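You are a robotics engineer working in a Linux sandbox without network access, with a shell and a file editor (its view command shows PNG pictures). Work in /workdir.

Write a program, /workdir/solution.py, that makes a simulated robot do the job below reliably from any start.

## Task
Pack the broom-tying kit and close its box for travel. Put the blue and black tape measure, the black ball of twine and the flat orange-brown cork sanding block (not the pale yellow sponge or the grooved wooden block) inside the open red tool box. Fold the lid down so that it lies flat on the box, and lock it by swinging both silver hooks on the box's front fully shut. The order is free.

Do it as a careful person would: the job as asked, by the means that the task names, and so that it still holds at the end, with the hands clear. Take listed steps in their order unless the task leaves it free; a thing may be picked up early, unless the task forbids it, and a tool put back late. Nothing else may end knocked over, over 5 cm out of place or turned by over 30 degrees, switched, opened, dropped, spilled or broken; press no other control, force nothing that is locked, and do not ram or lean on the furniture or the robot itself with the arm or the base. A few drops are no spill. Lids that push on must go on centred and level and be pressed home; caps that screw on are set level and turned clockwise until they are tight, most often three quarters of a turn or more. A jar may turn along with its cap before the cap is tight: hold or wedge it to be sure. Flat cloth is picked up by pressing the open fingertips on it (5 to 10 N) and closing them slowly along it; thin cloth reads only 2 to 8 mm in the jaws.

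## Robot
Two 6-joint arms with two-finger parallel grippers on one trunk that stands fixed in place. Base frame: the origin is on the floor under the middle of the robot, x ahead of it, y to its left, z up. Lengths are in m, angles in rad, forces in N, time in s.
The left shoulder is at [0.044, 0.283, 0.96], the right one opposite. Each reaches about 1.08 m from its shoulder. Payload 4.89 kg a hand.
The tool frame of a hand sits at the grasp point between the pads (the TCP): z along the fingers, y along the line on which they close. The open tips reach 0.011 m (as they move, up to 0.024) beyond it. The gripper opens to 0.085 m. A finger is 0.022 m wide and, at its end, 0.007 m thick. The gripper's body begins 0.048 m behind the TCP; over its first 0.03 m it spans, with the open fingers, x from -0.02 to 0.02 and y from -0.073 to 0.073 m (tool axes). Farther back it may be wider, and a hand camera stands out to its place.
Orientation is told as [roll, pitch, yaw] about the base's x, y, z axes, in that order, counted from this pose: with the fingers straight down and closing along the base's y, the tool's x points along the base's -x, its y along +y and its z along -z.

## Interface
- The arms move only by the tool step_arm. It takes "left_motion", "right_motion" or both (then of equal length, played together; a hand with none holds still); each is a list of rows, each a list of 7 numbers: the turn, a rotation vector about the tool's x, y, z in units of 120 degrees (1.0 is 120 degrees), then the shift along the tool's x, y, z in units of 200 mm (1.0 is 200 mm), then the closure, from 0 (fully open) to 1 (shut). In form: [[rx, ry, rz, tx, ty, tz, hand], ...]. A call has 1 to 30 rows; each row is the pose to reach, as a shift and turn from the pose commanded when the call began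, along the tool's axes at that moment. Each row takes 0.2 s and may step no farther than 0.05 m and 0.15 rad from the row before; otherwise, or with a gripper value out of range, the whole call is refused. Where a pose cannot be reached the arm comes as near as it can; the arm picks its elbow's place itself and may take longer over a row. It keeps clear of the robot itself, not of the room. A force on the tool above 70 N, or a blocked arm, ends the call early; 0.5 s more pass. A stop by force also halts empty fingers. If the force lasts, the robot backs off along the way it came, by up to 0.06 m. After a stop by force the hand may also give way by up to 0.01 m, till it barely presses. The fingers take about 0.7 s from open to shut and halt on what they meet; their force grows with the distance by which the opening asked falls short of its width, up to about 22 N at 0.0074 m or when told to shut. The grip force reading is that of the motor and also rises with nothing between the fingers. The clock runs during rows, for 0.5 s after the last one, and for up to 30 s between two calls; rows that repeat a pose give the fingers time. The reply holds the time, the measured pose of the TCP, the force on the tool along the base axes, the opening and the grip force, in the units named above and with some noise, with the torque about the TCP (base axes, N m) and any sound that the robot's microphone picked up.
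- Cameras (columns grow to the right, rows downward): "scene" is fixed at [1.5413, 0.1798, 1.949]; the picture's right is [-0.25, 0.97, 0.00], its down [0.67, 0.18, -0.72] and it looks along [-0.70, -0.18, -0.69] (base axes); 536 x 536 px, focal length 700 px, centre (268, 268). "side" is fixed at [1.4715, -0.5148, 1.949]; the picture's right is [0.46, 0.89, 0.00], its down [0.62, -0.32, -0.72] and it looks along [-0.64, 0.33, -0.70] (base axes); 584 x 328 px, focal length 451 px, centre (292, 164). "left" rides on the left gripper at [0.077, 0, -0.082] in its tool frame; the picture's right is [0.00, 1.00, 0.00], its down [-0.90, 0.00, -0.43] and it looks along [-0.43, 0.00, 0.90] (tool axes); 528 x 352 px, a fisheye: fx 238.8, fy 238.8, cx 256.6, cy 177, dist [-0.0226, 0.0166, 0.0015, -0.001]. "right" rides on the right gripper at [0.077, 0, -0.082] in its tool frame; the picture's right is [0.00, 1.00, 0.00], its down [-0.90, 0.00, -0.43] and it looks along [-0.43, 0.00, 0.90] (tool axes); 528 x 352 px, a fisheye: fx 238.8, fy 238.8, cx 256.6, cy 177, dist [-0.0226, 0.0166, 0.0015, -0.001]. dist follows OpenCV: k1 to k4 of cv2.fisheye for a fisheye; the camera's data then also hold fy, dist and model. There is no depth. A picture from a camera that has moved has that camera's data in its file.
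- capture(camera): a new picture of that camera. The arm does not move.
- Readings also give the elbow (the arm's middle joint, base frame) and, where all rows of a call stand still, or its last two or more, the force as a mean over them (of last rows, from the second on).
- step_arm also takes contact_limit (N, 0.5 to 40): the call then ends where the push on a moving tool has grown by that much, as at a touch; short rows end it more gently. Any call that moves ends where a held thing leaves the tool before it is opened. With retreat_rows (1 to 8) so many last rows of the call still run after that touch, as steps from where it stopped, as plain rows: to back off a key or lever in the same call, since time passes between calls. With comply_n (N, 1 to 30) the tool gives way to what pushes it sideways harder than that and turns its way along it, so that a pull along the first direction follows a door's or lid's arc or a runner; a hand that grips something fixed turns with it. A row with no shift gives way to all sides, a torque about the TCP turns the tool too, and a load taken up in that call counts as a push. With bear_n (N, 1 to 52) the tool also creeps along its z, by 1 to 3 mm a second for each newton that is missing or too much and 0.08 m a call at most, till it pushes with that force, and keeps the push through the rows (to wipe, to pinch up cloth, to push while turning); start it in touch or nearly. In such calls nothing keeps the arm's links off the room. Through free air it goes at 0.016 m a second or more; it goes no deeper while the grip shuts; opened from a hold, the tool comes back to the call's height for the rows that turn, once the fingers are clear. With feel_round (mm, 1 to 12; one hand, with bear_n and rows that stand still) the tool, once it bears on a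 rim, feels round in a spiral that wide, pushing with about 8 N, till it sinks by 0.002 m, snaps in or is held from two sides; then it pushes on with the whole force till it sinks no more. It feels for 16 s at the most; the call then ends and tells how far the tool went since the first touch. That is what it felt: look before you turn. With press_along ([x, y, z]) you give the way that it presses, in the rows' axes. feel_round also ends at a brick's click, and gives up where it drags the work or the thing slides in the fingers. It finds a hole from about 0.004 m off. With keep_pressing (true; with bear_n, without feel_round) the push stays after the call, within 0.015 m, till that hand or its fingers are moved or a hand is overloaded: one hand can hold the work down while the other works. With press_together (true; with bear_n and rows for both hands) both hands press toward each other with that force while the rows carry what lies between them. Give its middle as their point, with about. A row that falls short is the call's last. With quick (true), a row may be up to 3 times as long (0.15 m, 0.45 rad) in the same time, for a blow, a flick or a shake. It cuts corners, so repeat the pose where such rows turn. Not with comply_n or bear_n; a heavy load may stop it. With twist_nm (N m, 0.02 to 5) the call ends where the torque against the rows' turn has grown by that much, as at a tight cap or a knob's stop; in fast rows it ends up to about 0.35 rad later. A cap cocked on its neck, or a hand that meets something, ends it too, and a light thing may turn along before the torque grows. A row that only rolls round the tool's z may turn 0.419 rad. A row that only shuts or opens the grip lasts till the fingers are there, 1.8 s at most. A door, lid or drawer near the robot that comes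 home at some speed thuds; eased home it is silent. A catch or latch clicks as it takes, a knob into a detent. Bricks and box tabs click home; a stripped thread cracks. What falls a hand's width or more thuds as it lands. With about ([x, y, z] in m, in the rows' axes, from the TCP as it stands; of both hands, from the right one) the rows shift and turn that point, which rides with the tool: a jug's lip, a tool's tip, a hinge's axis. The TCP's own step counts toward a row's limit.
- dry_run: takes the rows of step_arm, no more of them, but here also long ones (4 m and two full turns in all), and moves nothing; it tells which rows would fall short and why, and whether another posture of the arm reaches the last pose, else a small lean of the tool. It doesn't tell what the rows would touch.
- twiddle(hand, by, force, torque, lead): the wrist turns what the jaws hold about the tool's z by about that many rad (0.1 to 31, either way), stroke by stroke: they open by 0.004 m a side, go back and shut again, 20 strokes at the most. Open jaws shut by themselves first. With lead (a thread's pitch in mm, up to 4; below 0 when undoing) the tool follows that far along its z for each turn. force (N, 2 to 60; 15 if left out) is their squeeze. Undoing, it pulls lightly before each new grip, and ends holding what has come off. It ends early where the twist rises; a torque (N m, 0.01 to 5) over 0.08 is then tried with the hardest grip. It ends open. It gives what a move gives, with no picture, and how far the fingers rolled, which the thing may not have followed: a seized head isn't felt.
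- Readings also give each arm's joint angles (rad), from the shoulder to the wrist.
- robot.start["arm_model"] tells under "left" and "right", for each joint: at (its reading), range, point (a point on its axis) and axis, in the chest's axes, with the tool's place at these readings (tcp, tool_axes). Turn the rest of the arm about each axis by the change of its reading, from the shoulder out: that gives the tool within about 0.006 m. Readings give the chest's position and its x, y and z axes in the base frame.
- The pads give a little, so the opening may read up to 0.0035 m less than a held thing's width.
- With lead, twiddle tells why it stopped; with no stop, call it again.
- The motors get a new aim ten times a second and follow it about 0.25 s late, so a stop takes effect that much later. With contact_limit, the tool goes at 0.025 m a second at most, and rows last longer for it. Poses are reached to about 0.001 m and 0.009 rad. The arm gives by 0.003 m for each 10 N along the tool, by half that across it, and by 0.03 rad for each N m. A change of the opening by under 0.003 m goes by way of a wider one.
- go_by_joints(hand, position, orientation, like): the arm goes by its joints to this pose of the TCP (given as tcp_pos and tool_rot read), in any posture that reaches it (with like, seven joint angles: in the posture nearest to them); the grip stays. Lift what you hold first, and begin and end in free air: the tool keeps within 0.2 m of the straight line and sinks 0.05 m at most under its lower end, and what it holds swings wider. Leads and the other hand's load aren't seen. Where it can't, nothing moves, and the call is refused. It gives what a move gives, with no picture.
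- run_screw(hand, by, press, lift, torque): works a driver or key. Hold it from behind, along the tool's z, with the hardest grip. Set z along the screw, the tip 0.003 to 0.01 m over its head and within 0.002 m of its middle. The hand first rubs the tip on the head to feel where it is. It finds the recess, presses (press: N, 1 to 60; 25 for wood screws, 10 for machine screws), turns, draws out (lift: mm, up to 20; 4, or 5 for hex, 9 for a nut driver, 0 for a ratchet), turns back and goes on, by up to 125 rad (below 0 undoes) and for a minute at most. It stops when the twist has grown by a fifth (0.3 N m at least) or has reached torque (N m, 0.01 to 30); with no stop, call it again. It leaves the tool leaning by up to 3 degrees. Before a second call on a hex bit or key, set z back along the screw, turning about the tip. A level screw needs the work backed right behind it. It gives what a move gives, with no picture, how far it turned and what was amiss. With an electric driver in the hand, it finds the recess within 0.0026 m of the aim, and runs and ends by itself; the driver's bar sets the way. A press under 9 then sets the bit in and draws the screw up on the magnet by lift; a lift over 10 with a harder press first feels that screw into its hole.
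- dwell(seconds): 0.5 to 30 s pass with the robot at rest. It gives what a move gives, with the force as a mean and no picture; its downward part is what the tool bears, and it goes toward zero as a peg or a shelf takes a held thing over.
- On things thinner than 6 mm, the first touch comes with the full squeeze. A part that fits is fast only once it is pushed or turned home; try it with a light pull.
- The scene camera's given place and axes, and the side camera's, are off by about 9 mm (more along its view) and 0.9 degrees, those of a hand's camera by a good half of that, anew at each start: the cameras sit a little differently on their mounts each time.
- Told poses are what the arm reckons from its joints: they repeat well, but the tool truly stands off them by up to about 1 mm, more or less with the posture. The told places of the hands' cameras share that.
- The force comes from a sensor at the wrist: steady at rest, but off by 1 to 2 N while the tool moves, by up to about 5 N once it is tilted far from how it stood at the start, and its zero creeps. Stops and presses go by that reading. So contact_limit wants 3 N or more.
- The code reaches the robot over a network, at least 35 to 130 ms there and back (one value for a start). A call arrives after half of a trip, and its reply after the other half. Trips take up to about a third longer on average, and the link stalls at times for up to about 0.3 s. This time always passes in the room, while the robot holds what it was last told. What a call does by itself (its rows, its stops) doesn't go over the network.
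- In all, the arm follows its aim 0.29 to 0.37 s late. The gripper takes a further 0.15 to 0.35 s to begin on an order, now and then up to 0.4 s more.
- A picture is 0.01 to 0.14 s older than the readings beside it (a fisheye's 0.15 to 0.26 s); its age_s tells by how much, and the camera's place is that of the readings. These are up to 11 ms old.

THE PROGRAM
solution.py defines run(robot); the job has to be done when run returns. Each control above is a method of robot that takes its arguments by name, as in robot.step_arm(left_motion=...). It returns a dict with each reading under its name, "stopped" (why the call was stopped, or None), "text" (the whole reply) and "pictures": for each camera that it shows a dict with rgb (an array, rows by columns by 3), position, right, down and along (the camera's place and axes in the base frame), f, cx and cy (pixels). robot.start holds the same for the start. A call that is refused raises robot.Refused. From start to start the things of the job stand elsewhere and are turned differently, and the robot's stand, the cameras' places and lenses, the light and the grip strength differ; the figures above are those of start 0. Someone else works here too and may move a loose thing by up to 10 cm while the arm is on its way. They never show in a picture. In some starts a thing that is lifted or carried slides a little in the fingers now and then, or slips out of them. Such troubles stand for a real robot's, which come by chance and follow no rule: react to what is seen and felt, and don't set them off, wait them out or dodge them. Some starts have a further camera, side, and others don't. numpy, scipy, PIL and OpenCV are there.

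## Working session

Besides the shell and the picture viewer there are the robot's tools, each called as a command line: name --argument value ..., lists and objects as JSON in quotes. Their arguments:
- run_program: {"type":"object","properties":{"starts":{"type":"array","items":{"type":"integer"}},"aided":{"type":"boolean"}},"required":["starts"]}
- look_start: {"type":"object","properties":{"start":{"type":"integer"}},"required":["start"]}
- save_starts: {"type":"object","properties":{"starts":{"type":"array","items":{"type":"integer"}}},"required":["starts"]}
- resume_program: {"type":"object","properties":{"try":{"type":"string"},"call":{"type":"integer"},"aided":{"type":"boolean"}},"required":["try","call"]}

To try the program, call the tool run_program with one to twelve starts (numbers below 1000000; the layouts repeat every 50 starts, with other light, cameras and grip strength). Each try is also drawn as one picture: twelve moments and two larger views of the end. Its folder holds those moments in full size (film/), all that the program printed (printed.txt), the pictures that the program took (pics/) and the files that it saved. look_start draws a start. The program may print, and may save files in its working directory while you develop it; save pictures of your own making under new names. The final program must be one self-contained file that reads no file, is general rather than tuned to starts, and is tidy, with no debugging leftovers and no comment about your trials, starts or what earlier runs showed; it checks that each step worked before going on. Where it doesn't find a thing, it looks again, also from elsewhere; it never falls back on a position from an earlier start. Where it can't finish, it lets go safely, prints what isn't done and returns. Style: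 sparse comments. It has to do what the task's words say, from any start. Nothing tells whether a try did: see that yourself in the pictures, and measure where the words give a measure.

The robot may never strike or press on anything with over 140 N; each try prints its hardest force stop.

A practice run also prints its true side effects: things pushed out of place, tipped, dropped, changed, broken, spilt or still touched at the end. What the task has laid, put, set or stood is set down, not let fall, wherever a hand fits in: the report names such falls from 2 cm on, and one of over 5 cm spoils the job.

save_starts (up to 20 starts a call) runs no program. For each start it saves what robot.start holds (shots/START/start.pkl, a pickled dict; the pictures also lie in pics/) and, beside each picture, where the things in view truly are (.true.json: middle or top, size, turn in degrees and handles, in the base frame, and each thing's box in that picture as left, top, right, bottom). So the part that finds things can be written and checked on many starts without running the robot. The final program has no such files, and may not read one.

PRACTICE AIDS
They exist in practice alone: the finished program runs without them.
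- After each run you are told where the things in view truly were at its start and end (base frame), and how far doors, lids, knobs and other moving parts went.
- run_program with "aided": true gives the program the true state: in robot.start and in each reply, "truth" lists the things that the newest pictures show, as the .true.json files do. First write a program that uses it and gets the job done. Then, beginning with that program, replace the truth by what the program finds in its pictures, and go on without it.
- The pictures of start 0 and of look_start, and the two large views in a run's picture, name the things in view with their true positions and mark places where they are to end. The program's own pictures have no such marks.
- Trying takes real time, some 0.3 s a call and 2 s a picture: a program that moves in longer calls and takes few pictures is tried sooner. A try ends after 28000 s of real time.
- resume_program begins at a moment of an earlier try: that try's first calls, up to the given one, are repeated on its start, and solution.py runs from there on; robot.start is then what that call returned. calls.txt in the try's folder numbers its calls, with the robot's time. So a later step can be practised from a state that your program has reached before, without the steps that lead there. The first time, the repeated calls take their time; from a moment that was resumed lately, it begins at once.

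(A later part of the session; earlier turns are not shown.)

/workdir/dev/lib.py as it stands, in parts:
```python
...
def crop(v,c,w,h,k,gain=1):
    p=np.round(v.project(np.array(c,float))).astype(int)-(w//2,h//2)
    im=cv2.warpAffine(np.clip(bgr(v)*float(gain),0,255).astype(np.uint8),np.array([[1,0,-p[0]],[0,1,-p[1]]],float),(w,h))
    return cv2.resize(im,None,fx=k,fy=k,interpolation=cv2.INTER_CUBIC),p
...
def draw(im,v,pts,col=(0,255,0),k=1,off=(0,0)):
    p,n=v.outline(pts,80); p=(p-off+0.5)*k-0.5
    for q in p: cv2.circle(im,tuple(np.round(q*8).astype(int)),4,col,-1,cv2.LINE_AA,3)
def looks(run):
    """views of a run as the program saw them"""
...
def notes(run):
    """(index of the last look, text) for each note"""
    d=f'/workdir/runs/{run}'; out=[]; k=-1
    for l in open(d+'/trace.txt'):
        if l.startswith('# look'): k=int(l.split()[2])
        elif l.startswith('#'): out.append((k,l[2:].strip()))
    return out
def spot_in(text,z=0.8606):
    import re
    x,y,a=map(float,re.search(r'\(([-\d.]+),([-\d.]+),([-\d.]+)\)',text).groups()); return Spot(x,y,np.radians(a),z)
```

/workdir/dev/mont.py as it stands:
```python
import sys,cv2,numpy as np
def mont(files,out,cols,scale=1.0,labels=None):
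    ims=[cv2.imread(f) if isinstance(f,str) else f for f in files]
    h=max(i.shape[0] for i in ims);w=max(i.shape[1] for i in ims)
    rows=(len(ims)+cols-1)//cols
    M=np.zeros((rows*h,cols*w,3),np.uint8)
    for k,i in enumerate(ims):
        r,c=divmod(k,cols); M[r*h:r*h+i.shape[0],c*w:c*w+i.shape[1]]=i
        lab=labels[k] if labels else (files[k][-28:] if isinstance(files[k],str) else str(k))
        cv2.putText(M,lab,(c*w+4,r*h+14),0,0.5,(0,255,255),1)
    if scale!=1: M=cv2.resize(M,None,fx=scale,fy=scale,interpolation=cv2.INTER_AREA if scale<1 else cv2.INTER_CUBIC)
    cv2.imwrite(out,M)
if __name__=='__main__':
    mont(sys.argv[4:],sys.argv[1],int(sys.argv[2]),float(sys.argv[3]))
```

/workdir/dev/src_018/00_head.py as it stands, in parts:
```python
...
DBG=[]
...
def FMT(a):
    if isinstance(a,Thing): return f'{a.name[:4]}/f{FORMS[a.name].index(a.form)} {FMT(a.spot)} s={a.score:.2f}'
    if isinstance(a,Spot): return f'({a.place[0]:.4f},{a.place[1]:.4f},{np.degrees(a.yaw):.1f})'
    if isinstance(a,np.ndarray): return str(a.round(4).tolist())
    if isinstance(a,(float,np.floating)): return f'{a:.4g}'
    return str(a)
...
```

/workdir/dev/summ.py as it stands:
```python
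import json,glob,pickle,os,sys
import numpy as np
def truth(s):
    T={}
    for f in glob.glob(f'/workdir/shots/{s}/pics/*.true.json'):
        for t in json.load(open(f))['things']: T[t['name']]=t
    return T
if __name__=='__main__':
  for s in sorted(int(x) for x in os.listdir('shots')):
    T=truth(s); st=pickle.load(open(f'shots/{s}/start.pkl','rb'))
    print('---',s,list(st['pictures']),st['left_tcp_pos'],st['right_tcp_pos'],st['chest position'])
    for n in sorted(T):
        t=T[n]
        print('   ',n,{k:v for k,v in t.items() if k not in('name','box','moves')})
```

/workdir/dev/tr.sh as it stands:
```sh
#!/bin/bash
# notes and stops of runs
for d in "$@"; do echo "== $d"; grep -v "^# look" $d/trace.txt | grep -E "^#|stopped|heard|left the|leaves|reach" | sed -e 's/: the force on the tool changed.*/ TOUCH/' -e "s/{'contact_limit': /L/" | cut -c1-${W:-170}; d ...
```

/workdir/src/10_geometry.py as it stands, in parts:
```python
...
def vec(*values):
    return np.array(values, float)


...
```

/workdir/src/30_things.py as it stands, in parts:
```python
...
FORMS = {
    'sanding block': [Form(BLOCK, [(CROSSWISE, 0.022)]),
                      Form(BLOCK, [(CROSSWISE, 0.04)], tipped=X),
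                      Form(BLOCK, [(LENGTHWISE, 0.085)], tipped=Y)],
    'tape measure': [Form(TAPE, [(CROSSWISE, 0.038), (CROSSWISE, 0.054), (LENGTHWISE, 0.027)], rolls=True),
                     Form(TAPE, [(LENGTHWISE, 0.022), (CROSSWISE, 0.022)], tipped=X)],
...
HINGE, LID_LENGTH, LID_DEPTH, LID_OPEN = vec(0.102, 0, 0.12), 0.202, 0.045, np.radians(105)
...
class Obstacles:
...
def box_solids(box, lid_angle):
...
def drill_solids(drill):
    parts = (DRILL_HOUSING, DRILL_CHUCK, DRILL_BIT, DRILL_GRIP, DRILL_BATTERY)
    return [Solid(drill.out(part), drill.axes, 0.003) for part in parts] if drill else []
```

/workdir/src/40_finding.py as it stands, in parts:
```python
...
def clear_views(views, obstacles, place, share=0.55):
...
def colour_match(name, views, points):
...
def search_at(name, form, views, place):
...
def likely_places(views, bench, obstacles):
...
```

View /workdir/view/a.png

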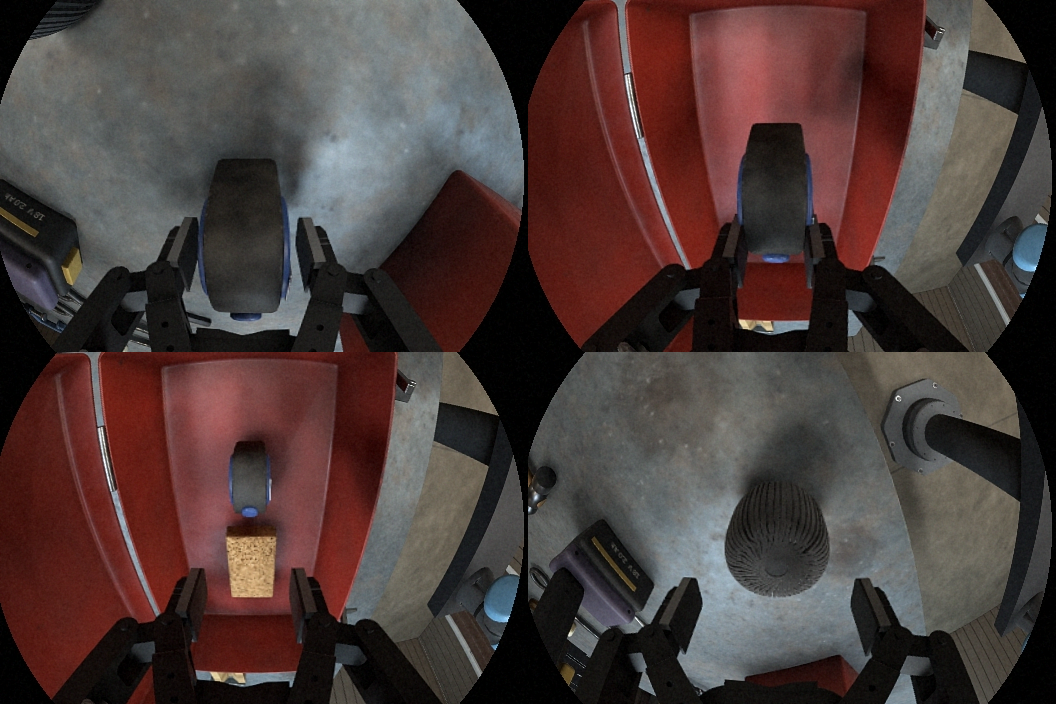

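run_program --starts '[50,52,53,54,57,58,60,62,63,64,69,71]'

```text
start 50: the program ran to its end; ended at 383 s after 123 calls; force stops 0; side effects: none; picture: runs/020_start50/film.png
truly, at the start (base frame, m): tape measure middle [0.7, -0.219, 0.893], turned -70.0 degrees; tool box middle [0.752, 0.15, 0.922], turned -90.0 degrees; ball of twine middle [0.611, -0.476, 0.895], turned 174.0 degrees; sanding block middle [0.811, -0.193, 0.875], turned -99.0 degrees; tool box lid middle [0.914, 0.15, 1.07], turned to 105.0 degrees (shut 0.0, open 105.0); left tool box latch middle [0.642, 0.242, 0.955], turned to 60.0 degrees (shut 0.0, open 60.0); right tool box latch middle [0.642, 0.002, 0.955], turned to 60.0 degrees (shut 0.0, open 60.0)
truly, at the end (base frame, m): tape measure middle [0.751, 0.088, 0.897], turned 90.0 degrees; tool box middle [0.752, 0.15, 0.922], turned -90.0 degrees; ball of twine middle [0.767, 0.009, 0.899], turned 76.0 degrees; sanding block middle [0.764, 0.21, 0.879], turned 45.0 degrees; tool box lid middle [0.749, 0.15, 1.017], turned to -0.0 degrees (shut 0.0, open 105.0); left tool box latch middle [0.642, 0.265, 0.974], turned to 0.0 degrees (shut 0.0, open 60.0); right tool box latch middle [0.642, 0.025, 0.974], turned to 0.0 degrees (shut 0.0, open 60.0)
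truly, parts that move: tool box lid turns from 0 (shut) to 105 (open) degrees: 105 at the start, -0 to 105 on the way, -0 at the end; left tool box latch turns from 0 (shut) to 60 (open) degrees: 60 at the start, -0 to 60 on the way, 0 at the end; right tool box latch turns from 0 (shut) to 60 (open) degrees: 60 at the start, -0 to 60 on the way, 0 at the end; drill direction switch slides from -5 (shut) to 5 (open) mm: 5 at the start, 5 to 5 on the way, 5 at the end; drill trigger slides from 0 (shut) to 8 (open) mm: -0 at the start, -0 to -0 on the way, -0 at the end; drill chuck turns from 0 (shut) to 360 (open) degrees: 0 at the start, 0 to 0 on the way, 0 at the end; drill battery release latch turns from 0 (shut) to 14 (open) degrees: -0 at the start, -0 to -0 on the way, -0 at the end; broom head bristles turns from 0 (shut) to 28 (open) degrees: 0.1 at the start, 0.1 to 0.1 on the way, 0.1 at the end
Done: packed, closed and locked.

start 52: the program ran to its end; ended at 374 s after 120 calls; force stops 0; side effects: none; picture: runs/020_start52/film.png
truly, at the start (base frame, m): tape measure middle [0.677, -0.236, 0.893], turned 12.0 degrees; tool box middle [0.702, 0.1, 0.922], turned -90.0 degrees; ball of twine middle [0.496, -0.525, 0.895], turned -124.0 degrees; sanding block middle [0.518, -0.133, 0.875], turned -9.0 degrees; tool box lid middle [0.864, 0.1, 1.07], turned to 105.0 degrees (shut 0.0, open 105.0); left tool box latch middle [0.592, 0.192, 0.955], turned to 60.0 degrees (shut 0.0, open 60.0); right tool box latch middle [0.592, -0.048, 0.955], turned to 60.0 degrees (shut 0.0, open 60.0)
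truly, at the end (base frame, m): tape measure middle [0.7, 0.039, 0.897], turned 90.0 degrees; tool box middle [0.702, 0.1, 0.922], turned -90.0 degrees; ball of twine middle [0.699, -0.039, 0.899], turned 140.0 degrees; sanding block middle [0.7, 0.16, 0.879], turned 90.0 degrees; tool box lid middle [0.699, 0.1, 1.017], turned to -0.0 degrees (shut 0.0, open 105.0); left tool box latch middle [0.592, 0.215, 0.974], turned to 0.0 degrees (shut 0.0, open 60.0); right tool box latch middle [0.592, -0.025, 0.974], turned to 0.0 degrees (shut 0.0, open 60.0)
truly, parts that move: tool box lid turns from 0 (shut) to 105 (open) degrees: 105 at the start, -0 to 105 on the way, -0 at the end; left tool box latch turns from 0 (shut) to 60 (open) degrees: 60 at the start, -0 to 60 on the way, 0 at the end; right tool box latch turns from 0 (shut) to 60 (open) degrees: 60 at the start, -0 to 60 on the way, 0 at the end; drill direction switch slides from -5 (shut) to 5 (open) mm: 5 at the start, 5 to 5 on the way, 5 at the end; drill trigger slides from 0 (shut) to 8 (open) mm: -0 at the start, -0 to -0 on the way, -0 at the end; drill chuck turns from 0 (shut) to 360 (open) degrees: 0 at the start, 0 to 0 on the way, 0 at the end; drill battery release latch turns from 0 (shut) to 14 (open) degrees: -0 at the start, -0 to -0 on the way, -0 at the end; broom head bristles turns from 0 (shut) to 28 (open) degrees: 0.1 at the start, 0.1 to 0.1 on the way, 0.1 at the end
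Done: packed, closed and locked.

start 53: the program ran to its end; ended at 496 s after 168 calls; force stops 0; side effects: none; picture: runs/020_start53/film.png
truly, at the start (base frame, m): tape measure middle [0.731, -0.111, 0.893], turned 57.0 degrees; tool box middle [0.702, 0.2, 0.922], turned -90.0 degrees; ball of twine middle [0.508, -0.265, 0.895], turned -175.0 degrees; sanding block middle [0.561, -0.111, 0.875], turned 147.0 degrees; tool box lid middle [0.864, 0.2, 1.07], turned to 105.0 degrees (shut 0.0, open 105.0); left tool box latch middle [0.592, 0.292, 0.955], turned to 60.0 degrees (shut 0.0, open 60.0); right tool box latch middle [0.592, 0.052, 0.955], turned to 60.0 degrees (shut 0.0, open 60.0)
truly, at the end (base frame, m): tape measure middle [0.701, 0.32, 0.897], turned 90.0 degrees; tool box middle [0.702, 0.2, 0.922], turned -90.0 degrees; ball of twine middle [0.702, 0.081, 0.899], turned -146.0 degrees; sanding block middle [0.701, 0.202, 0.879], turned -90.0 degrees; tool box lid middle [0.699, 0.2, 1.017], turned to -0.0 degrees (shut 0.0, open 105.0); left tool box latch middle [0.592, 0.315, 0.974], turned to 0.0 degrees (shut 0.0, open 60.0); right tool box latch middle [0.592, 0.075, 0.974], turned to 0.0 degrees (shut 0.0, open 60.0)
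truly, parts that move: tool box lid turns from 0 (shut) to 105 (open) degrees: 105 at the start, -0 to 105 on the way, -0 at the end; left tool box latch turns from 0 (shut) to 60 (open) degrees: 60 at the start, -0 to 60 on the way, 0 at the end; right tool box latch turns from 0 (shut) to 60 (open) degrees: 60 at the start, -0 to 60 on the way, 0 at the end; drill direction switch slides from -5 (shut) to 5 (open) mm: 5 at the start, 5 to 5 on the way, 5 at the end; drill trigger slides from 0 (shut) to 8 (open) mm: -0 at the start, -0 to -0 on the way, -0 at the end; drill chuck turns from 0 (shut) to 360 (open) degrees: 0 at the start, 0 to 0 on the way, 0 at the end; drill battery release latch turns from 0 (shut) to 14 (open) degrees: -0 at the start, -0 to -0 on the way, -0 at the end; broom head bristles turns from 0 (shut) to 28 (open) degrees: 0.1 at the start, 0.1 to 0.1 on the way, 0.1 at the end
Setback: the tape measure slipped out of the fingers
Done: packed, closed and locked.

start 54: the program ran to its end; ended at 752 s after 259 calls; force stops 0; side effects: none; picture: runs/020_start54/film.png
truly, at the start (base frame, m): tape measure middle [0.604, -0.348, 0.893], turned -64.0 degrees; tool box middle [0.752, 0.1, 0.922], turned -90.0 degrees; ball of twine middle [0.677, -0.503, 0.895], turned -45.0 degrees; sanding block middle [0.581, -0.251, 0.875], turned -2.0 degrees; tool box lid middle [0.914, 0.1, 1.07], turned to 105.0 degrees (shut 0.0, open 105.0); left tool box latch middle [0.642, 0.192, 0.955], turned to 60.0 degrees (shut 0.0, open 60.0); right tool box latch middle [0.642, -0.048, 0.955], turned to 60.0 degrees (shut 0.0, open 60.0)
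truly, at the end (base frame, m): tape measure middle [0.751, 0.204, 0.897], turned 90.0 degrees; tool box middle [0.752, 0.1, 0.922], turned -90.0 degrees; ball of twine middle [0.752, -0.036, 0.899], turned -11.0 degrees; sanding block middle [0.752, 0.082, 0.879], turned -90.0 degrees; tool box lid middle [0.749, 0.1, 1.017], turned to -0.0 degrees (shut 0.0, open 105.0); left tool box latch middle [0.642, 0.215, 0.974], turned to 0.0 degrees (shut 0.0, open 60.0); right tool box latch middle [0.642, -0.025, 0.974], turned to 0.0 degrees (shut 0.0, open 60.0)
truly, parts that move: tool box lid turns from 0 (shut) to 105 (open) degrees: 105 at the start, -0 to 105 on the way, -0 at the end; left tool box latch turns from 0 (shut) to 60 (open) degrees: 60 at the start, 0 to 60 on the way, 0 at the end; right tool box latch turns from 0 (shut) to 60 (open) degrees: 60 at the start, 0 to 60 on the way, 0 at the end; drill chuck turns from 0 (shut) to 360 (open) degrees: 0 at the start, 0 to 0 on the way, 0 at the end; drill trigger slides from 0 (shut) to 8 (open) mm: -0 at the start, -0 to -0 on the way, -0 at the end; drill battery release latch turns from 0 (shut) to 14 (open) degrees: -0 at the start, -0 to -0 on the way, -0 at the end; drill direction switch slides from -5 (shut) to 5 (open) mm: 5 at the start, 5 to 5 on the way, 5 at the end; broom head bristles turns from 0 (shut) to 28 (open) degrees: 0.1 at the start, 0.1 to 0.1 on the way, 0.1 at the end
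Setback: the tape measure slipped out of the fingers
Setback: the tape measure slipped out of the fingers
Setback: the sanding block is not where it was
Done: packed, closed and locked.

start 57: the program ran to its end; ended at 365 s after 122 calls; force stops 0; side effects: none; picture: runs/020_start57/film.png
truly, at the start (base frame, m): tape measure middle [0.567, -0.295, 0.893], turned -166.0 degrees; tool box middle [0.652, 0.1, 0.922], turned -90.0 degrees; ball of twine middle [0.494, -0.388, 0.895], turned -116.0 degrees; sanding block middle [0.631, -0.191, 0.875], turned -58.0 degrees; tool box lid middle [0.814, 0.1, 1.07], turned to 105.0 degrees (shut 0.0, open 105.0); left tool box latch middle [0.542, 0.192, 0.955], turned to 60.0 degrees (shut 0.0, open 60.0); right tool box latch middle [0.542, -0.048, 0.955], turned to 60.0 degrees (shut 0.0, open 60.0); drill chuck middle [0.727, -0.331, 1.058], turned to 0.0 degrees (shut 0.0, open 360.0); drill trigger middle [0.717, -0.407, 1.015], slid to -0.0 (shut 0.0, open 0.008); drill direction switch middle [0.709, -0.429, 1.024], slid to 0.005 (shut -0.005, open 0.005); cordless drill middle [0.714, -0.43, 0.998], turned 82.0 degrees
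truly, at the end (base frame, m): tape measure middle [0.651, 0.06, 0.897], turned -90.0 degrees; tool box middle [0.652, 0.1, 0.922], turned -90.0 degrees; ball of twine middle [0.651, -0.04, 0.899], turned 110.0 degrees; sanding block middle [0.651, 0.182, 0.879], turned -90.0 degrees; tool box lid middle [0.649, 0.1, 1.017], turned to -0.0 degrees (shut 0.0, open 105.0); left tool box latch middle [0.542, 0.215, 0.974], turned to 0.0 degrees (shut 0.0, open 60.0); right tool box latch middle [0.542, -0.025, 0.974], turned to 0.0 degrees (shut 0.0, open 60.0); drill direction switch middle [0.709, -0.429, 1.024], slid to 0.005 (shut -0.005, open 0.005); cordless drill middle [0.714, -0.43, 0.998], turned 82.0 degrees; drill trigger middle [0.717, -0.407, 1.015], slid to -0.0 (shut 0.0, open 0.008)
truly, parts that move: tool box lid turns from 0 (shut) to 105 (open) degrees: 105 at the start, -0 to 105 on the way, -0 at the end; left tool box latch turns from 0 (shut) to 60 (open) degrees: 60 at the start, -0 to 60 on the way, 0 at the end; right tool box latch turns from 0 (shut) to 60 (open) degrees: 60 at the start, -0 to 60 on the way, 0 at the end; drill chuck turns from 0 (shut) to 360 (open) degrees: 0 at the start, 0 to 0 on the way, 0 at the end; drill trigger slides from 0 (shut) to 8 (open) mm: -0 at the start, -0 to -0 on the way, -0 at the end; drill direction switch slides from -5 (shut) to 5 (open) mm: 5 at the start, 5 to 5 on the way, 5 at the end; drill battery release latch turns from 0 (shut) to 14 (open) degrees: -0 at the start, -0 to -0 on the way, -0 at the end; broom head bristles turns from 0 (shut) to 28 (open) degrees: 0.1 at the start, 0.1 to 0.1 on the way, 0.1 at the end
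Done: packed, closed and locked.

start 58: the program ran to its end; ended at 455 s after 145 calls; force stops 0; side effects: none; picture: runs/020_start58/film.png
truly, at the start (base frame, m): tape measure middle [0.764, -0.192, 0.893], turned -91.0 degrees; tool box middle [0.752, 0.15, 0.922], turned -90.0 degrees; ball of twine middle [0.528, -0.277, 0.895], turned -95.0 degrees; sanding block middle [0.604, -0.116, 0.875], turned -9.0 degrees; tool box lid middle [0.914, 0.15, 1.07], turned to 105.0 degrees (shut 0.0, open 105.0); left tool box latch middle [0.642, 0.242, 0.955], turned to 60.0 degrees (shut 0.0, open 60.0); right tool box latch middle [0.642, 0.002, 0.955], turned to 60.0 degrees (shut 0.0, open 60.0); drill chuck middle [0.827, -0.281, 1.058], turned to 0.0 degrees (shut 0.0, open 360.0)
truly, at the end (base frame, m): tape measure middle [0.751, 0.092, 0.897], turned 90.0 degrees; tool box middle [0.752, 0.15, 0.922], turned -90.0 degrees; ball of twine middle [0.783, 0.001, 0.899], turned -46.0 degrees; sanding block middle [0.751, 0.211, 0.879], turned 90.0 degrees; tool box lid middle [0.749, 0.15, 1.017], turned to -0.0 degrees (shut 0.0, open 105.0); left tool box latch middle [0.642, 0.265, 0.974], turned to 0.0 degrees (shut 0.0, open 60.0); right tool box latch middle [0.642, 0.025, 0.974], turned to 0.0 degrees (shut 0.0, open 60.0)
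truly, parts that move: tool box lid turns from 0 (shut) to 105 (open) degrees: 105 at the start, -0 to 105 on the way, -0 at the end; left tool box latch turns from 0 (shut) to 60 (open) degrees: 60 at the start, -0 to 60 on the way, 0 at the end; right tool box latch turns from 0 (shut) to 60 (open) degrees: 60 at the start, -0 to 60 on the way, 0 at the end; drill chuck turns from 0 (shut) to 360 (open) degrees: 0 at the start, 0 to 0 on the way, 0 at the end; drill direction switch slides from -5 (shut) to 5 (open) mm: 5 at the start, 5 to 5 on the way, 5 at the end; drill trigger slides from 0 (shut) to 8 (open) mm: -0 at the start, -0 to -0 on the way, -0 at the end; drill battery release latch turns from 0 (shut) to 14 (open) degrees: -0 at the start, -0 to -0 on the way, -0 at the end; broom head bristles turns from 0 (shut) to 28 (open) degrees: 0.1 at the start, 0.1 to 0.1 on the way, 0.1 at the end
Done: packed, closed and locked.

start 60: the program ran to its end; ended at 508 s after 169 calls; force stops 0; side effects: none; picture: runs/020_start60/film.png
truly, at the start (base frame, m): tape measure middle [0.647, -0.166, 0.893], turned 60.0 degrees; tool box middle [0.652, 0.2, 0.922], turned -90.0 degrees; ball of twine middle [0.496, -0.291, 0.895], turned 62.0 degrees; sanding block middle [0.466, -0.047, 0.875], turned -16.0 degrees; tool box lid middle [0.814, 0.2, 1.07], turned to 105.0 degrees (shut 0.0, open 105.0); left tool box latch middle [0.542, 0.292, 0.955], turned to 60.0 degrees (shut 0.0, open 60.0); right tool box latch middle [0.542, 0.052, 0.955], turned to 60.0 degrees (shut 0.0, open 60.0); drill chuck middle [0.727, -0.231, 1.058], turned to 0.0 degrees (shut 0.0, open 360.0); drill trigger middle [0.717, -0.307, 1.015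], slid to -0.0 (shut 0.0, open 0.008); drill direction switch middle [0.709, -0.329, 1.024], slid to 0.005 (shut -0.005, open 0.005); cordless drill middle [0.714, -0.33, 0.998], turned 82.0 degrees
truly, at the end (base frame, m): tape measure middle [0.653, 0.302, 0.897], turned -90.0 degrees; tool box middle [0.652, 0.2, 0.922], turned -90.0 degrees; ball of twine middle [0.651, 0.057, 0.899], turned -79.0 degrees; sanding block middle [0.651, 0.183, 0.879], turned 90.0 degrees; tool box lid middle [0.649, 0.2, 1.017], turned to -0.0 degrees (shut 0.0, open 105.0); left tool box latch middle [0.542, 0.315, 0.974], turned to 0.0 degrees (shut 0.0, open 60.0); right tool box latch middle [0.542, 0.075, 0.974], turned to 0.0 degrees (shut 0.0, open 60.0)
truly, parts that move: tool box lid turns from 0 (shut) to 105 (open) degrees: 105 at the start, -0 to 105 on the way, -0 at the end; left tool box latch turns from 0 (shut) to 60 (open) degrees: 60 at the start, -0 to 60 on the way, 0 at the end; right tool box latch turns from 0 (shut) to 60 (open) degrees: 60 at the start, -0 to 60 on the way, 0 at the end; drill chuck turns from 0 (shut) to 360 (open) degrees: 0 at the start, 0 to 0 on the way, 0 at the end; drill trigger slides from 0 (shut) to 8 (open) mm: -0 at the start, -0 to -0 on the way, -0 at the end; drill direction switch slides from -5 (shut) to 5 (open) mm: 5 at the start, 5 to 5 on the way, 5 at the end; drill battery release latch turns from 0 (shut) to 14 (open) degrees: -0 at the start, -0 to -0 on the way, -0 at the end; broom head bristles turns from 0 (shut) to 28 (open) degrees: 0.1 at the start, 0.1 to 0.1 on the way, 0.1 at the end
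Setback: the ball of twine is not where it was
Done: packed, closed and locked.

start 62: the program ran to its end; ended at 363 s after 120 calls; force stops 0; side effects: none; picture: runs/020_start62/film.png
truly, at the start (base frame, m): tape measure middle [0.479, -0.142, 0.893], turned 66.0 degrees; tool box middle [0.702, 0.1, 0.922], turned -90.0 degrees; ball of twine middle [0.563, -0.434, 0.895], turned 40.0 degrees; sanding block middle [0.588, -0.185, 0.875], turned 164.0 degrees; tool box lid middle [0.864, 0.1, 1.07], turned to 105.0 degrees (shut 0.0, open 105.0); left tool box latch middle [0.592, 0.192, 0.955], turned to 60.0 degrees (shut 0.0, open 60.0); right tool box latch middle [0.592, -0.048, 0.955], turned to 60.0 degrees (shut 0.0, open 60.0); drill chuck middle [0.777, -0.331, 1.058], turned to 0.0 degrees (shut 0.0, open 360.0); drill trigger middle [0.767, -0.407, 1.015], slid to -0.0 (shut 0.0, open 0.008); drill direction switch middle [0.759, -0.429, 1.024], slid to 0.005 (shut -0.005, open 0.005); cordless drill middle [0.764, -0.43, 0.998], turned 82.0 degrees; drill battery release latch middle [0.772, -0.368, 0.886], turned to -0.0 degrees (shut 0.0, open 14.0)
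truly, at the end (base frame, m): tape measure middle [0.701, 0.059, 0.897], turned 90.0 degrees; tool box middle [0.702, 0.1, 0.922], turned -90.0 degrees; ball of twine middle [0.7, -0.04, 0.899], turned 85.0 degrees; sanding block middle [0.7, 0.181, 0.879], turned 90.0 degrees; tool box lid middle [0.699, 0.1, 1.017], turned to -0.0 degrees (shut 0.0, open 105.0); left tool box latch middle [0.592, 0.215, 0.974], turned to 0.0 degrees (shut 0.0, open 60.0); right tool box latch middle [0.592, -0.025, 0.974], turned to 0.0 degrees (shut 0.0, open 60.0)
truly, parts that move: tool box lid turns from 0 (shut) to 105 (open) degrees: 105 at the start, -0 to 105 on the way, -0 at the end; left tool box latch turns from 0 (shut) to 60 (open) degrees: 60 at the start, -0 to 60 on the way, 0 at the end; right tool box latch turns from 0 (shut) to 60 (open) degrees: 60 at the start, -0 to 60 on the way, 0 at the end; drill chuck turns from 0 (shut) to 360 (open) degrees: 0 at the start, 0 to 0 on the way, 0 at the end; drill trigger slides from 0 (shut) to 8 (open) mm: -0 at the start, -0 to -0 on the way, -0 at the end; drill direction switch slides from -5 (shut) to 5 (open) mm: 5 at the start, 5 to 5 on the way, 5 at the end; drill battery release latch turns from 0 (shut) to 14 (open) degrees: -0 at the start, -0 to -0 on the way, -0 at the end; broom head bristles turns from 0 (shut) to 28 (open) degrees: 0.1 at the start, 0.1 to 0.1 on the way, 0.1 at the end
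Done: packed, closed and locked.

start 63: the program ran to its end; ended at 479 s after 161 calls; force stops 0; side effects: none; picture: runs/020_start63/film.png
truly, at the start (base frame, m): tape measure middle [0.507, -0.053, 0.893], turned 32.0 degrees; tool box middle [0.702, 0.15, 0.922], turned -90.0 degrees; ball of twine middle [0.54, -0.457, 0.895], turned -101.0 degrees; sanding block middle [0.633, -0.36, 0.875], turned 170.0 degrees; tool box lid middle [0.864, 0.15, 1.07], turned to 105.0 degrees (shut 0.0, open 105.0); left tool box latch middle [0.592, 0.242, 0.955], turned to 60.0 degrees (shut 0.0, open 60.0); right tool box latch middle [0.592, 0.002, 0.955], turned to 60.0 degrees (shut 0.0, open 60.0)
truly, at the end (base frame, m): tape measure middle [0.7, 0.269, 0.897], turned 90.0 degrees; tool box middle [0.702, 0.15, 0.922], turned -90.0 degrees; ball of twine middle [0.699, 0.029, 0.899], turned -56.0 degrees; sanding block middle [0.699, 0.15, 0.879], turned 90.0 degrees; tool box lid middle [0.699, 0.15, 1.017], turned to -0.0 degrees (shut 0.0, open 105.0); left tool box latch middle [0.592, 0.265, 0.974], turned to 0.0 degrees (shut 0.0, open 60.0); right tool box latch middle [0.592, 0.025, 0.974], turned to 0.0 degrees (shut 0.0, open 60.0)
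truly, parts that move: tool box lid turns from 0 (shut) to 105 (open) degrees: 105 at the start, -0 to 105 on the way, -0 at the end; left tool box latch turns from 0 (shut) to 60 (open) degrees: 60 at the start, -0 to 60 on the way, 0 at the end; right tool box latch turns from 0 (shut) to 60 (open) degrees: 60 at the start, -0 to 60 on the way, 0 at the end; drill direction switch slides from -5 (shut) to 5 (open) mm: 5 at the start, 5 to 5 on the way, 5 at the end; drill trigger slides from 0 (shut) to 8 (open) mm: -0 at the start, -0 to -0 on the way, -0 at the end; drill chuck turns from 0 (shut) to 360 (open) degrees: 0 at the start, 0 to 0 on the way, 0 at the end; drill battery release latch turns from 0 (shut) to 14 (open) degrees: -0 at the start, -0 to -0 on the way, -0 at the end; broom head bristles turns from 0 (shut) to 28 (open) degrees: 0.1 at the start, 0.1 to 0.1 on the way, 0.1 at the end
Setback: the sanding block is not where it was
Done: packed, closed and locked.

start 64: the program ran to its end; ended at 386 s after 126 calls; force stops 0; side effects: none; picture: runs/020_start64/film.png
truly, at the start (base frame, m): tape measure middle [0.8, -0.158, 0.893], turned 124.0 degrees; tool box middle [0.752, 0.2, 0.922], turned -90.0 degrees; ball of twine middle [0.705, -0.109, 0.895], turned -22.0 degrees; sanding block middle [0.578, -0.057, 0.875], turned -116.0 degrees; tool box lid middle [0.914, 0.2, 1.07], turned to 105.0 degrees (shut 0.0, open 105.0); left tool box latch middle [0.642, 0.292, 0.955], turned to 60.0 degrees (shut 0.0, open 60.0); right tool box latch middle [0.642, 0.052, 0.955], turned to 60.0 degrees (shut 0.0, open 60.0)
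truly, at the end (base frame, m): tape measure middle [0.749, 0.221, 0.897], turned -90.0 degrees; tool box middle [0.752, 0.2, 0.922], turned -90.0 degrees; ball of twine middle [0.749, 0.323, 0.899], turned 116.0 degrees; sanding block middle [0.749, 0.101, 0.879], turned 90.0 degrees; tool box lid middle [0.749, 0.2, 1.017], turned to -0.0 degrees (shut 0.0, open 105.0); left tool box latch middle [0.642, 0.315, 0.974], turned to 0.0 degrees (shut 0.0, open 60.0); right tool box latch middle [0.642, 0.075, 0.974], turned to 0.0 degrees (shut 0.0, open 60.0)
truly, parts that move: tool box lid turns from 0 (shut) to 105 (open) degrees: 105 at the start, -0 to 105 on the way, -0 at the end; left tool box latch turns from 0 (shut) to 60 (open) degrees: 60 at the start, -0 to 60 on the way, 0 at the end; right tool box latch turns from 0 (shut) to 60 (open) degrees: 60 at the start, -0 to 60 on the way, 0 at the end; drill direction switch slides from -5 (shut) to 5 (open) mm: 5 at the start, 5 to 5 on the way, 5 at the end; drill trigger slides from 0 (shut) to 8 (open) mm: -0 at the start, -0 to -0 on the way, -0 at the end; drill chuck turns from 0 (shut) to 360 (open) degrees: 0 at the start, 0 to 0 on the way, 0 at the end; drill battery release latch turns from 0 (shut) to 14 (open) degrees: -0 at the start, -0 to -0 on the way, -0 at the end; broom head bristles turns from 0 (shut) to 28 (open) degrees: 0.1 at the start, 0.1 to 0.1 on the way, 0.1 at the end
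Done: packed, closed and locked.

start 69: the program ran to its end; ended at 499 s after 170 calls; force stops 0; side effects: none; picture: runs/020_start69/film.png
truly, at the start (base frame, m): tape measure middle [0.745, -0.114, 0.893], turned 77.0 degrees; tool box middle [0.652, 0.15, 0.922], turned -90.0 degrees; ball of twine middle [0.613, -0.474, 0.895], turned -165.0 degrees; sanding block middle [0.445, -0.034, 0.875], turned 137.0 degrees; tool box lid middle [0.814, 0.15, 1.07], turned to 105.0 degrees (shut 0.0, open 105.0); left tool box latch middle [0.542, 0.242, 0.955], turned to 60.0 degrees (shut 0.0, open 60.0); right tool box latch middle [0.542, 0.002, 0.955], turned to 60.0 degrees (shut 0.0, open 60.0); drill chuck middle [0.727, -0.281, 1.058], turned to 0.0 degrees (shut 0.0, open 360.0); drill trigger middle [0.717, -0.357, 1.015], slid to -0.0 (shut 0.0, open 0.008); drill direction switch middle [0.709, -0.379, 1.024], slid to 0.005 (shut -0.005, open 0.005); cordless drill middle [0.714, -0.38, 0.998], turned 82.0 degrees
truly, at the end (base frame, m): tape measure middle [0.653, 0.27, 0.897], turned 89.0 degrees; tool box middle [0.652, 0.15, 0.922], turned -90.0 degrees; ball of twine middle [0.652, 0.028, 0.899], turned 118.0 degrees; sanding block middle [0.652, 0.151, 0.879], turned -89.0 degrees; tool box lid middle [0.649, 0.15, 1.017], turned to -0.0 degrees (shut 0.0, open 105.0); left tool box latch middle [0.542, 0.265, 0.974], turned to 0.0 degrees (shut 0.0, open 60.0); right tool box latch middle [0.542, 0.025, 0.974], turned to 0.0 degrees (shut 0.0, open 60.0); drill direction switch middle [0.709, -0.379, 1.024], slid to 0.005 (shut -0.005, open 0.005); cordless drill middle [0.714, -0.38, 0.998], turned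 82.0 degrees
truly, parts that move: tool box lid turns from 0 (shut) to 105 (open) degrees: 105 at the start, -0 to 105 on the way, -0 at the end; left tool box latch turns from 0 (shut) to 60 (open) degrees: 60 at the start, 0 to 60 on the way, 0 at the end; right tool box latch turns from 0 (shut) to 60 (open) degrees: 60 at the start, -0 to 60 on the way, 0 at the end; drill chuck turns from 0 (shut) to 360 (open) degrees: 0 at the start, 0 to 0 on the way, 0 at the end; drill trigger slides from 0 (shut) to 8 (open) mm: -0 at the start, -0 to -0 on the way, -0 at the end; drill direction switch slides from -5 (shut) to 5 (open) mm: 5 at the start, 5 to 5 on the way, 5 at the end; drill battery release latch turns from 0 (shut) to 14 (open) degrees: -0 at the start, -0 to -0 on the way, -0 at the end
Setback: the sanding block is not where it was
Done: packed, closed and locked.

start 71: the program ran to its end; ended at 369 s after 122 calls; force stops 0; side effects: none; picture: runs/020_start71/film.png
truly, at the start (base frame, m): tape measure middle [0.587, -0.193, 0.893], turned 171.0 degrees; tool box middle [0.702, 0.1, 0.922], turned -90.0 degrees; ball of twine middle [0.524, -0.559, 0.895], turned -119.0 degrees; sanding block middle [0.535, -0.027, 0.875], turned 82.0 degrees; tool box lid middle [0.864, 0.1, 1.07], turned to 105.0 degrees (shut 0.0, open 105.0); left tool box latch middle [0.592, 0.192, 0.955], turned to 60.0 degrees (shut 0.0, open 60.0); right tool box latch middle [0.592, -0.048, 0.955], turned to 60.0 degrees (shut 0.0, open 60.0)
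truly, at the end (base frame, m): tape measure middle [0.701, 0.081, 0.897], turned -90.0 degrees; tool box middle [0.702, 0.1, 0.922], turned -90.0 degrees; ball of twine middle [0.702, -0.022, 0.899], turned 120.0 degrees; sanding block middle [0.702, 0.2, 0.879], turned 90.0 degrees; tool box lid middle [0.699, 0.1, 1.017], turned to -0.0 degrees (shut 0.0, open 105.0); left tool box latch middle [0.592, 0.215, 0.974], turned to 0.0 degrees (shut 0.0, open 60.0); right tool box latch middle [0.592, -0.025, 0.974], turned to 0.0 degrees (shut 0.0, open 60.0)
truly, parts that move: tool box lid turns from 0 (shut) to 105 (open) degrees: 105 at the start, -0 to 105 on the way, -0 at the end; left tool box latch turns from 0 (shut) to 60 (open) degrees: 60 at the start, -0 to 60 on the way, 0 at the end; right tool box latch turns from 0 (shut) to 60 (open) degrees: 60 at the start, -0 to 60 on the way, 0 at the end; drill direction switch slides from -5 (shut) to 5 (open) mm: 5 at the start, 5 to 5 on the way, 5 at the end; drill trigger slides from 0 (shut) to 8 (open) mm: -0 at the start, -0 to -0 on the way, -0 at the end; drill chuck turns from 0 (shut) to 360 (open) degrees: 0 at the start, 0 to 0 on the way, 0 at the end; drill battery release latch turns from 0 (shut) to 14 (open) degrees: -0 at the start, -0 to -0 on the way, -0 at the end; broom head bristles turns from 0 (shut) to 28 (open) degrees: 0.1 at the start, 0.1 to 0.1 on the way, 0.1 at the end
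Done: packed, closed and locked.
```

```bash
cd /workdir; cat > dev/stats.py <<'EOF'
import sys,re,glob
for d in sys.argv[1:]:
    T=[l[2:].strip() for l in open(d+'/trace.txt') if l.startswith('# ') and not l.startswith('# look')]
    f=[l for l in T if l.startswith('found')]
    sc={};nx={}
    for l in f:
        a,_,b=l.partition('| next'); m=re.search(r'(\w+)/f\d.* s=([-\d.]+)',a); n=re.search(r's=([-\d.]+)',b)
        if m:
            sc[m[1]]=min(sc.get(m[1],9),float(m[2])); nx[m[1]]=max(nx.get(m[1],0),float(n[1]) if n else 0)
    g=lambda p,i:[float(l.split()[i]) for l in T if l.startswith(p)]
    print(d[5:],'cal',[int(x) for x in g('calibrated',2)],'box %.2f'%min(g('box (',2)),'chk %.2f'%min(g('box check',3)),'drill',min(re.search(r'float64\(([\d.]{4})',l)[1] if 'float64' in l else '0' for l in T if l.startswith('drill')),
      ' '.join(f'{k}{sc[k]:.2f}/{nx[k]:.2f}' for k in sc),'felt',[int(x) for x in g('hook felt',2)],'seen',[l.split()[2] for l in T if l.startswith('hook seen')],'gap',[round(1000*float(l.split(',')[2].strip(' ]'))) for l in T if l.startswith('set down')])
EOF
python dev/stats.py runs/018_* runs/019_* runs/020_*;  W=150 dev/tr.sh runs/020_start58 | grep -v "^# carry" | head -16; for s in 53 54; do W=200 dev/tr.sh runs/020_start$s | grep -v "^# carry" | grep -A7 "left the" | grep -E "left the|tape/"; done
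```

```text
018_start26 cal [1144] box 0.33 chk 0.24 drill 0.45 sand0.63/0.35 tape0.53/0.04 ball0.68/0.29 felt [6, 6] seen ['0', '-1'] gap [37, 0, 3]
018_start27 cal [1468] box 0.31 chk 0.21 drill 0.43 sand0.63/0.28 tape0.53/0.00 ball0.60/0.40 felt [5, 4] seen ['1', '0'] gap [4, 0, -2]
018_start28 cal [1466] box 0.33 chk 0.24 drill 0.49 sand0.64/0.32 tape0.65/0.00 ball0.67/0.33 felt [4, 5] seen ['0', '-1'] gap [1, 0, 1]
018_start29 cal [1108] box 0.31 chk 0.23 drill 0.46 sand0.66/0.35 tape0.63/0.00 ball0.69/0.27 felt [8, 8] seen ['0', '-2'] gap [1, 0, 0]
018_start30 cal [1279] box 0.33 chk 0.23 drill 0.46 sand0.66/0.39 tape0.64/0.00 ball0.66/0.42 felt [6, 6] seen ['-1', '-1'] gap [2, 0, 0]
018_start31 cal [1338] box 0.32 chk 0.27 drill 0.44 sand0.67/0.37 tape0.66/0.00 ball0.68/0.25 felt [5, 5] seen ['-1', '-1'] gap [0, 5, 1]
018_start32 cal [1169] box 0.26 chk 0.20 drill 0.45 sand0.65/0.34 tape0.63/0.00 ball0.67/0.39 felt [2, 2] seen ['0', '0'] gap [0, 1, 0]
018_start36 cal [1072] box 0.30 chk 0.22 drill 0.44 sand0.66/0.35 tape0.67/0.00 ball0.65/0.36 felt [2, 1] seen ['-1', '-2'] gap [1, 0, 0]
019_start1 cal [1099] box 0.33 chk 0.23 drill 0.44 sand0.68/0.36 tape0.64/0.00 ball0.63/0.41 felt [3, 3] seen ['0', '0'] gap [0, 0, 0]
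019_start11 cal [1184] box 0.30 chk 0.23 drill 0.46 sand0.64/0.35 tape0.54/0.00 ball0.58/0.45 felt [5, 5] seen ['-1', '-1'] gap [0, 0, 35]
019_start23 cal [1536] box 0.35 chk 0.24 drill 0.45 sand0.65/0.36 tape0.64/0.01 ball0.60/0.42 felt [5, 5] seen ['0', '0'] gap [0, 1, 1]
019_start33 cal [1285] box 0.30 chk 0.22 drill 0.46 sand0.69/0.36 tape0.59/0.00 ball0.67/0.45 felt [4, 4] seen ['0', '-1'] gap [0, 5, 1]
019_start34 cal [1314] box 0.34 chk 0.22 drill 0.45 sand0.67/0.37 tape0.63/0.01 ball0.66/0.44 felt [5, 5] seen ['0', '-1'] gap [1, 8, 1]
019_start35 cal [1189] box 0.26 chk 0.23 drill 0.45 sand0.65/0.34 tape0.57/0.00 ball0.69/0.45 felt [3, 3] seen ['1', '-1'] gap [0, -1, 0]
019_start37 cal [1517] box 0.35 chk 0.22 drill 0.45 sand0.65/0.35 tape0.65/0.00 ball0.68/0.27 felt [5, 4] seen ['0', '0'] gap [0, 0, 1]
019_start38 cal [1702] box 0.34 chk 0.22 drill 0.44 sand0.65/0.34 tape0.55/0.00 ball0.69/0.47 felt [6, 6] seen ['0', '-1'] gap [35, 3, 37]
019_start39 cal [1269] box 0.33 chk 0.21 drill 0.46 sand0.66/0.34 tape0.63/0.00 ball0.62/0.40 felt [3, 3] seen ['0', '0'] gap [4, 37, -4]
019_start9 cal [977] box 0.27 chk 0.24 drill 0.46 sand0.63/0.36 tape0.52/0.00 ball0.66/0.41 felt [5, 5] seen ['0', '0'] gap [1, 0, 33]
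020_start50 cal [1608] box 0.33 chk 0.22 drill 0.44 sand0.70/0.32 tape0.52/0.00 ball0.54/0.38 felt [5, 5] seen ['-1', '-1'] gap [0, 0, 5]
020_start52 cal [1477] box 0.32 chk 0.22 drill 0.46 sand0.70/0.35 tape0.55/0.00 ball0.65/0.29 felt [3, 3] seen ['0', '0'] gap [1, 0, 0]
020_start53 cal [1112] box 0.34 chk 0.25 drill 0.48 sand0.65/0.33 tape0.65/0.01 ball0.66/0.33 felt [7, 7] seen ['0', '-1'] gap [3, 0, 1]
020_start54 cal [988] box 0.33 chk 0.24 drill 0.44 sand0.64/0.38 tape0.49/0.01 ball0.61/0.43 felt [7, 7] seen ['0', '0'] gap [-1, 0, 0]
020_start57 cal [1214] box 0.35 chk 0.25 drill 0.50 sand0.68/0.37 tape0.67/0.00 ball0.69/0.45 felt [7, 7] seen ['0', '0'] gap [1, 0, 0]
020_start58 cal [1106] box 0.34 chk 0.19 drill 0.43 sand0.68/0.37 tape0.63/0.00 ball0.24/0.38 felt [7, 7] seen ['-2', '-2'] gap [1, 0, 35]
020_start60 cal [982] box 0.26 chk 0.20 drill 0.46 sand0.64/0.33 tape0.57/0.00 ball0.66/0.41 felt [4, 4] seen ['1', '-2'] gap [6, 11, -1]
020_start62 cal [1178] box 0.30 chk 0.24 drill 0.44 sand0.68/0.35 tape0.64/0.00 ball0.67/0.29 felt [2, 2] seen ['-1', '-1'] gap [0, 0, 0]
020_start63 cal [1229] box 0.32 chk 0.22 drill 0.43 sand0.65/0.35 tape0.51/0.00 ball0.67/0.25 felt [3, 3] seen ['0', '0'] gap [0, 0, 0]
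020_start64 cal [1437] box 0.30 chk 0.20 drill 0.46 sand0.63/0.34 tape0.70/0.03 ball0.55/0.38 felt [3, 3] seen ['0', '-1'] gap [5, 0, 0]
020_start69 cal [1484] box 0.33 chk 0.29 drill 0.46 sand0.65/0.33 tape0.54/0.00 ball0.65/0.40 felt [7, 7] seen ['-1', '0'] gap [5, 17, 3]
020_start71 cal [1224] box 0.36 chk 0.25 drill 0.45 sand0.70/0.38 tape0.69/0.01 ball0.69/0.38 felt [7, 8] seen ['1', '0'] gap [0, 0, 1]
== runs/020_start58
# calibrated 0.8599 1106
# box (0.7512,0.1520,0.1) 0.3385 1.833
# drill (0.8174,-0.3844,80.7) [np.float64(0.4344317224370972)]
# found sand/f0 (0.6047,-0.1155,171.7) s=0.75 | next sand/f0 (0.8081,0.5844,93.1) s=0.20
# found tape/f0 (0.7644,-0.1926,90.1) s=0.73 | next tape/f0 (0.7396,0.6771,40.9) s=0.00
# found ball/f0 (0.8052,-0.8297,0.0) s=0.24 | next ball/f0 (0.4626,0.2160,0.0) s=0.22
# box (0.7512,0.1518,0.0) 0.338 1.833
# drill (0.8176,-0.3814,82.8) [np.float64(0.47135775355307963)]
# found sand/f0 (0.6049,-0.1163,-8.6) s=0.74 | next sand/f2 (0.5789,-0.1109,44.9) s=0.30
# found tape/f0 (0.7637,-0.1934,88.2) s=0.72 | next tape/f0 (0.5250,0.3329,174.5) s=0.00
# found ball/f0 (0.5286,-0.2784,0.0) s=0.60 | next ball/f0 (0.8113,-0.8414,0.0) s=0.38
# plan sanding block right 0 0.062 0.085 -30 0.02536
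# check sand/f0 (0.6060,-0.1174,-8.5) s=0.71 0.001565
# joint sand/f0 (0.6050,-0.1165,-8.6) s=0.75 0.0002527
# check sand/f0 (0.6070,-0.1181,-9.0) s=0.71 0.00269
    112.9 l [0.668, 0.036, 1.0517] [0.0, 0.12, -2.157] F [0.0, -0.5, -0.4] w 0.0193 0.0  stopped in row 12 (left hand): the held thing left the tool; the commanded pose is now the measured one stopped
# found tape/f0 (0.7024,-0.0655,55.9) s=0.66 | next tape/f0 (0.8949,0.7560,-25.3) s=0.01
    100.0 r [0.6515, -0.2732, 0.9624] [-0.007, 0.515, -1.543] F [-0.1, -1.5, 0.6] w 0.0191 0.1  stopped in row 9 (right hand): the held thing left the tool; the commanded pose is now the measured one 
# found tape/f0 (0.6053,-0.3599,116.6) s=0.70 | next tape/f0 (0.9385,0.6630,140.0) s=0.00
    243.2 r [0.7405, -0.0043, 1.0526] [-0.002, 0.52, -1.56] F [0.3, -2.3, -0.2] w 0.0187 0.0  stopped in row 18 (right hand): the held thing left the tool; the commanded pose is now the measured one h
# found tape/f0 (0.7216,-0.1575,76.4) s=0.57 | next tape/f0 (0.7801,0.6448,89.2) s=0.00
```

```bash
cd /workdir; export OMP_NUM_THREADS=1 OPENBLAS_NUM_THREADS=1; grep -H "found ball" runs/01[89]_*/trace.txt runs/020_*/trace.txt | awk -F'next' '{split($2,a,"s="); if (a[2]>0.38) print $0}' | sed 's/trace.txt:# found//' | cut -c6-; cd dev; cat > t26.py <<'EOF'
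from lib import *
import lib
run=sys.argv[1]; P=vec(float(sys.argv[2]),float(sys.argv[3]),0.86); a,b=map(int,sys.argv[4:6])
V=looks(run); N=notes(run)
box=spot_in([t for k,t in N if t.startswith('box (')][0],0.86); drill=spot_in([t for k,t in N if t.startswith('drill')][0],0.86)
O=Obstacles(box_solids(box,LID_OPEN)+drill_solids(drill)); views=V[a:b]
print(likely_places(views,0.86,O)['ball of twine'].round(3))
C=clear_views(views,O,P); ims=[]
for f in FORMS['ball of twine']:
    t=search_at('ball of twine',f,C,P); print(FMT(t),'colour',colour_match('ball of twine',C,t.points),DBG)
for v in C[:5]:
    im,p=crop(v,P+0.03*Z,110,110,2,1.3); draw(im,v,search_at('ball of twine',FORMS['ball of twine'][0],C,P).points,k=2,off=p); ims.append(im)
cv2.imwrite('/workdir/view/a.png',np.hstack(ims))
EOF
python t26.py 020_start58 0.528 -0.277 0 10
```

```text
018_start27/ ball/f0 (0.7528,0.0199,0.0) s=0.63 | next ball/f1 (0.4704,0.0996,146.6) s=0.40
018_start30/ ball/f0 (0.6522,0.0797,0.0) s=0.66 | next ball/f0 (0.3571,0.1179,0.0) s=0.42
018_start32/ ball/f0 (0.6502,0.0124,0.0) s=0.67 | next ball/f0 (0.3577,0.0813,0.0) s=0.39
019_start1/ ball/f0 (0.7476,0.0273,0.0) s=0.63 | next ball/f1 (0.4655,0.0863,151.0) s=0.41
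019_start11/ ball/f0 (0.6502,0.0059,0.0) s=0.67 | next ball/f0 (0.3568,0.0847,0.0) s=0.45
019_start23/ ball/f0 (0.7507,-0.0180,0.0) s=0.66 | next ball/f1 (0.4535,0.0679,12.6) s=0.42
019_start33/ ball/f0 (0.6550,0.0258,0.0) s=0.70 | next ball/f0 (0.3608,0.0824,0.0) s=0.45
019_start34/ ball/f0 (0.7502,-0.0198,0.0) s=0.66 | next ball/f1 (0.4578,0.0729,177.6) s=0.44
019_start35/ ball/f0 (0.5934,-0.2161,0.0) s=0.74 | next ball/f0 (0.8358,0.7011,0.0) s=0.39
019_start35/ ball/f0 (0.6502,0.0116,0.0) s=0.69 | next ball/f0 (0.3594,0.0818,0.0) s=0.45
019_start38/ ball/f1 (0.7777,0.0672,2.3) s=0.73 | next ball/f1 (0.9511,-0.1534,169.4) s=0.47
019_start39/ ball/f0 (0.7627,0.0085,0.0) s=0.62 | next ball/f1 (0.4677,0.0898,150.7) s=0.40
019_start9/ ball/f0 (0.6546,0.0578,0.0) s=0.66 | next ball/f0 (0.3582,0.1148,0.0) s=0.41
020_start54/ ball/f0 (0.7534,-0.0355,0.0) s=0.71 | next ball/f1 (0.4565,0.0700,167.8) s=0.43
020_start57/ ball/f0 (0.6509,-0.0397,0.0) s=0.69 | next ball/f1 (0.3557,0.0579,11.1) s=0.45
020_start60/ ball/f0 (0.6517,0.0549,0.0) s=0.66 | next ball/f0 (0.3594,0.1166,0.0) s=0.41
020_start69/ ball/f0 (0.6535,0.0287,0.0) s=0.65 | next ball/f0 (0.3607,0.0845,0.0) s=0.40
[[ 0.785 -0.8    0.885]
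 [ 0.755 -0.175  0.885]
 [ 0.775 -0.34   0.885]
 [ 0.935 -0.765  0.885]
 [ 0.8   -0.5    0.885]
 [ 0.47   0.2    0.885]
 [ 0.975 -0.15   0.885]]
ball/f0 (0.5292,-0.2781,0.0) s=0.60 colour 1.0 [0.0, 0.0, 0.37, 0.0]
ball/f1 (0.5277,-0.2784,141.9) s=0.51 colour 1.0 [0.0, 0.0, 0.37, 0.0]
```

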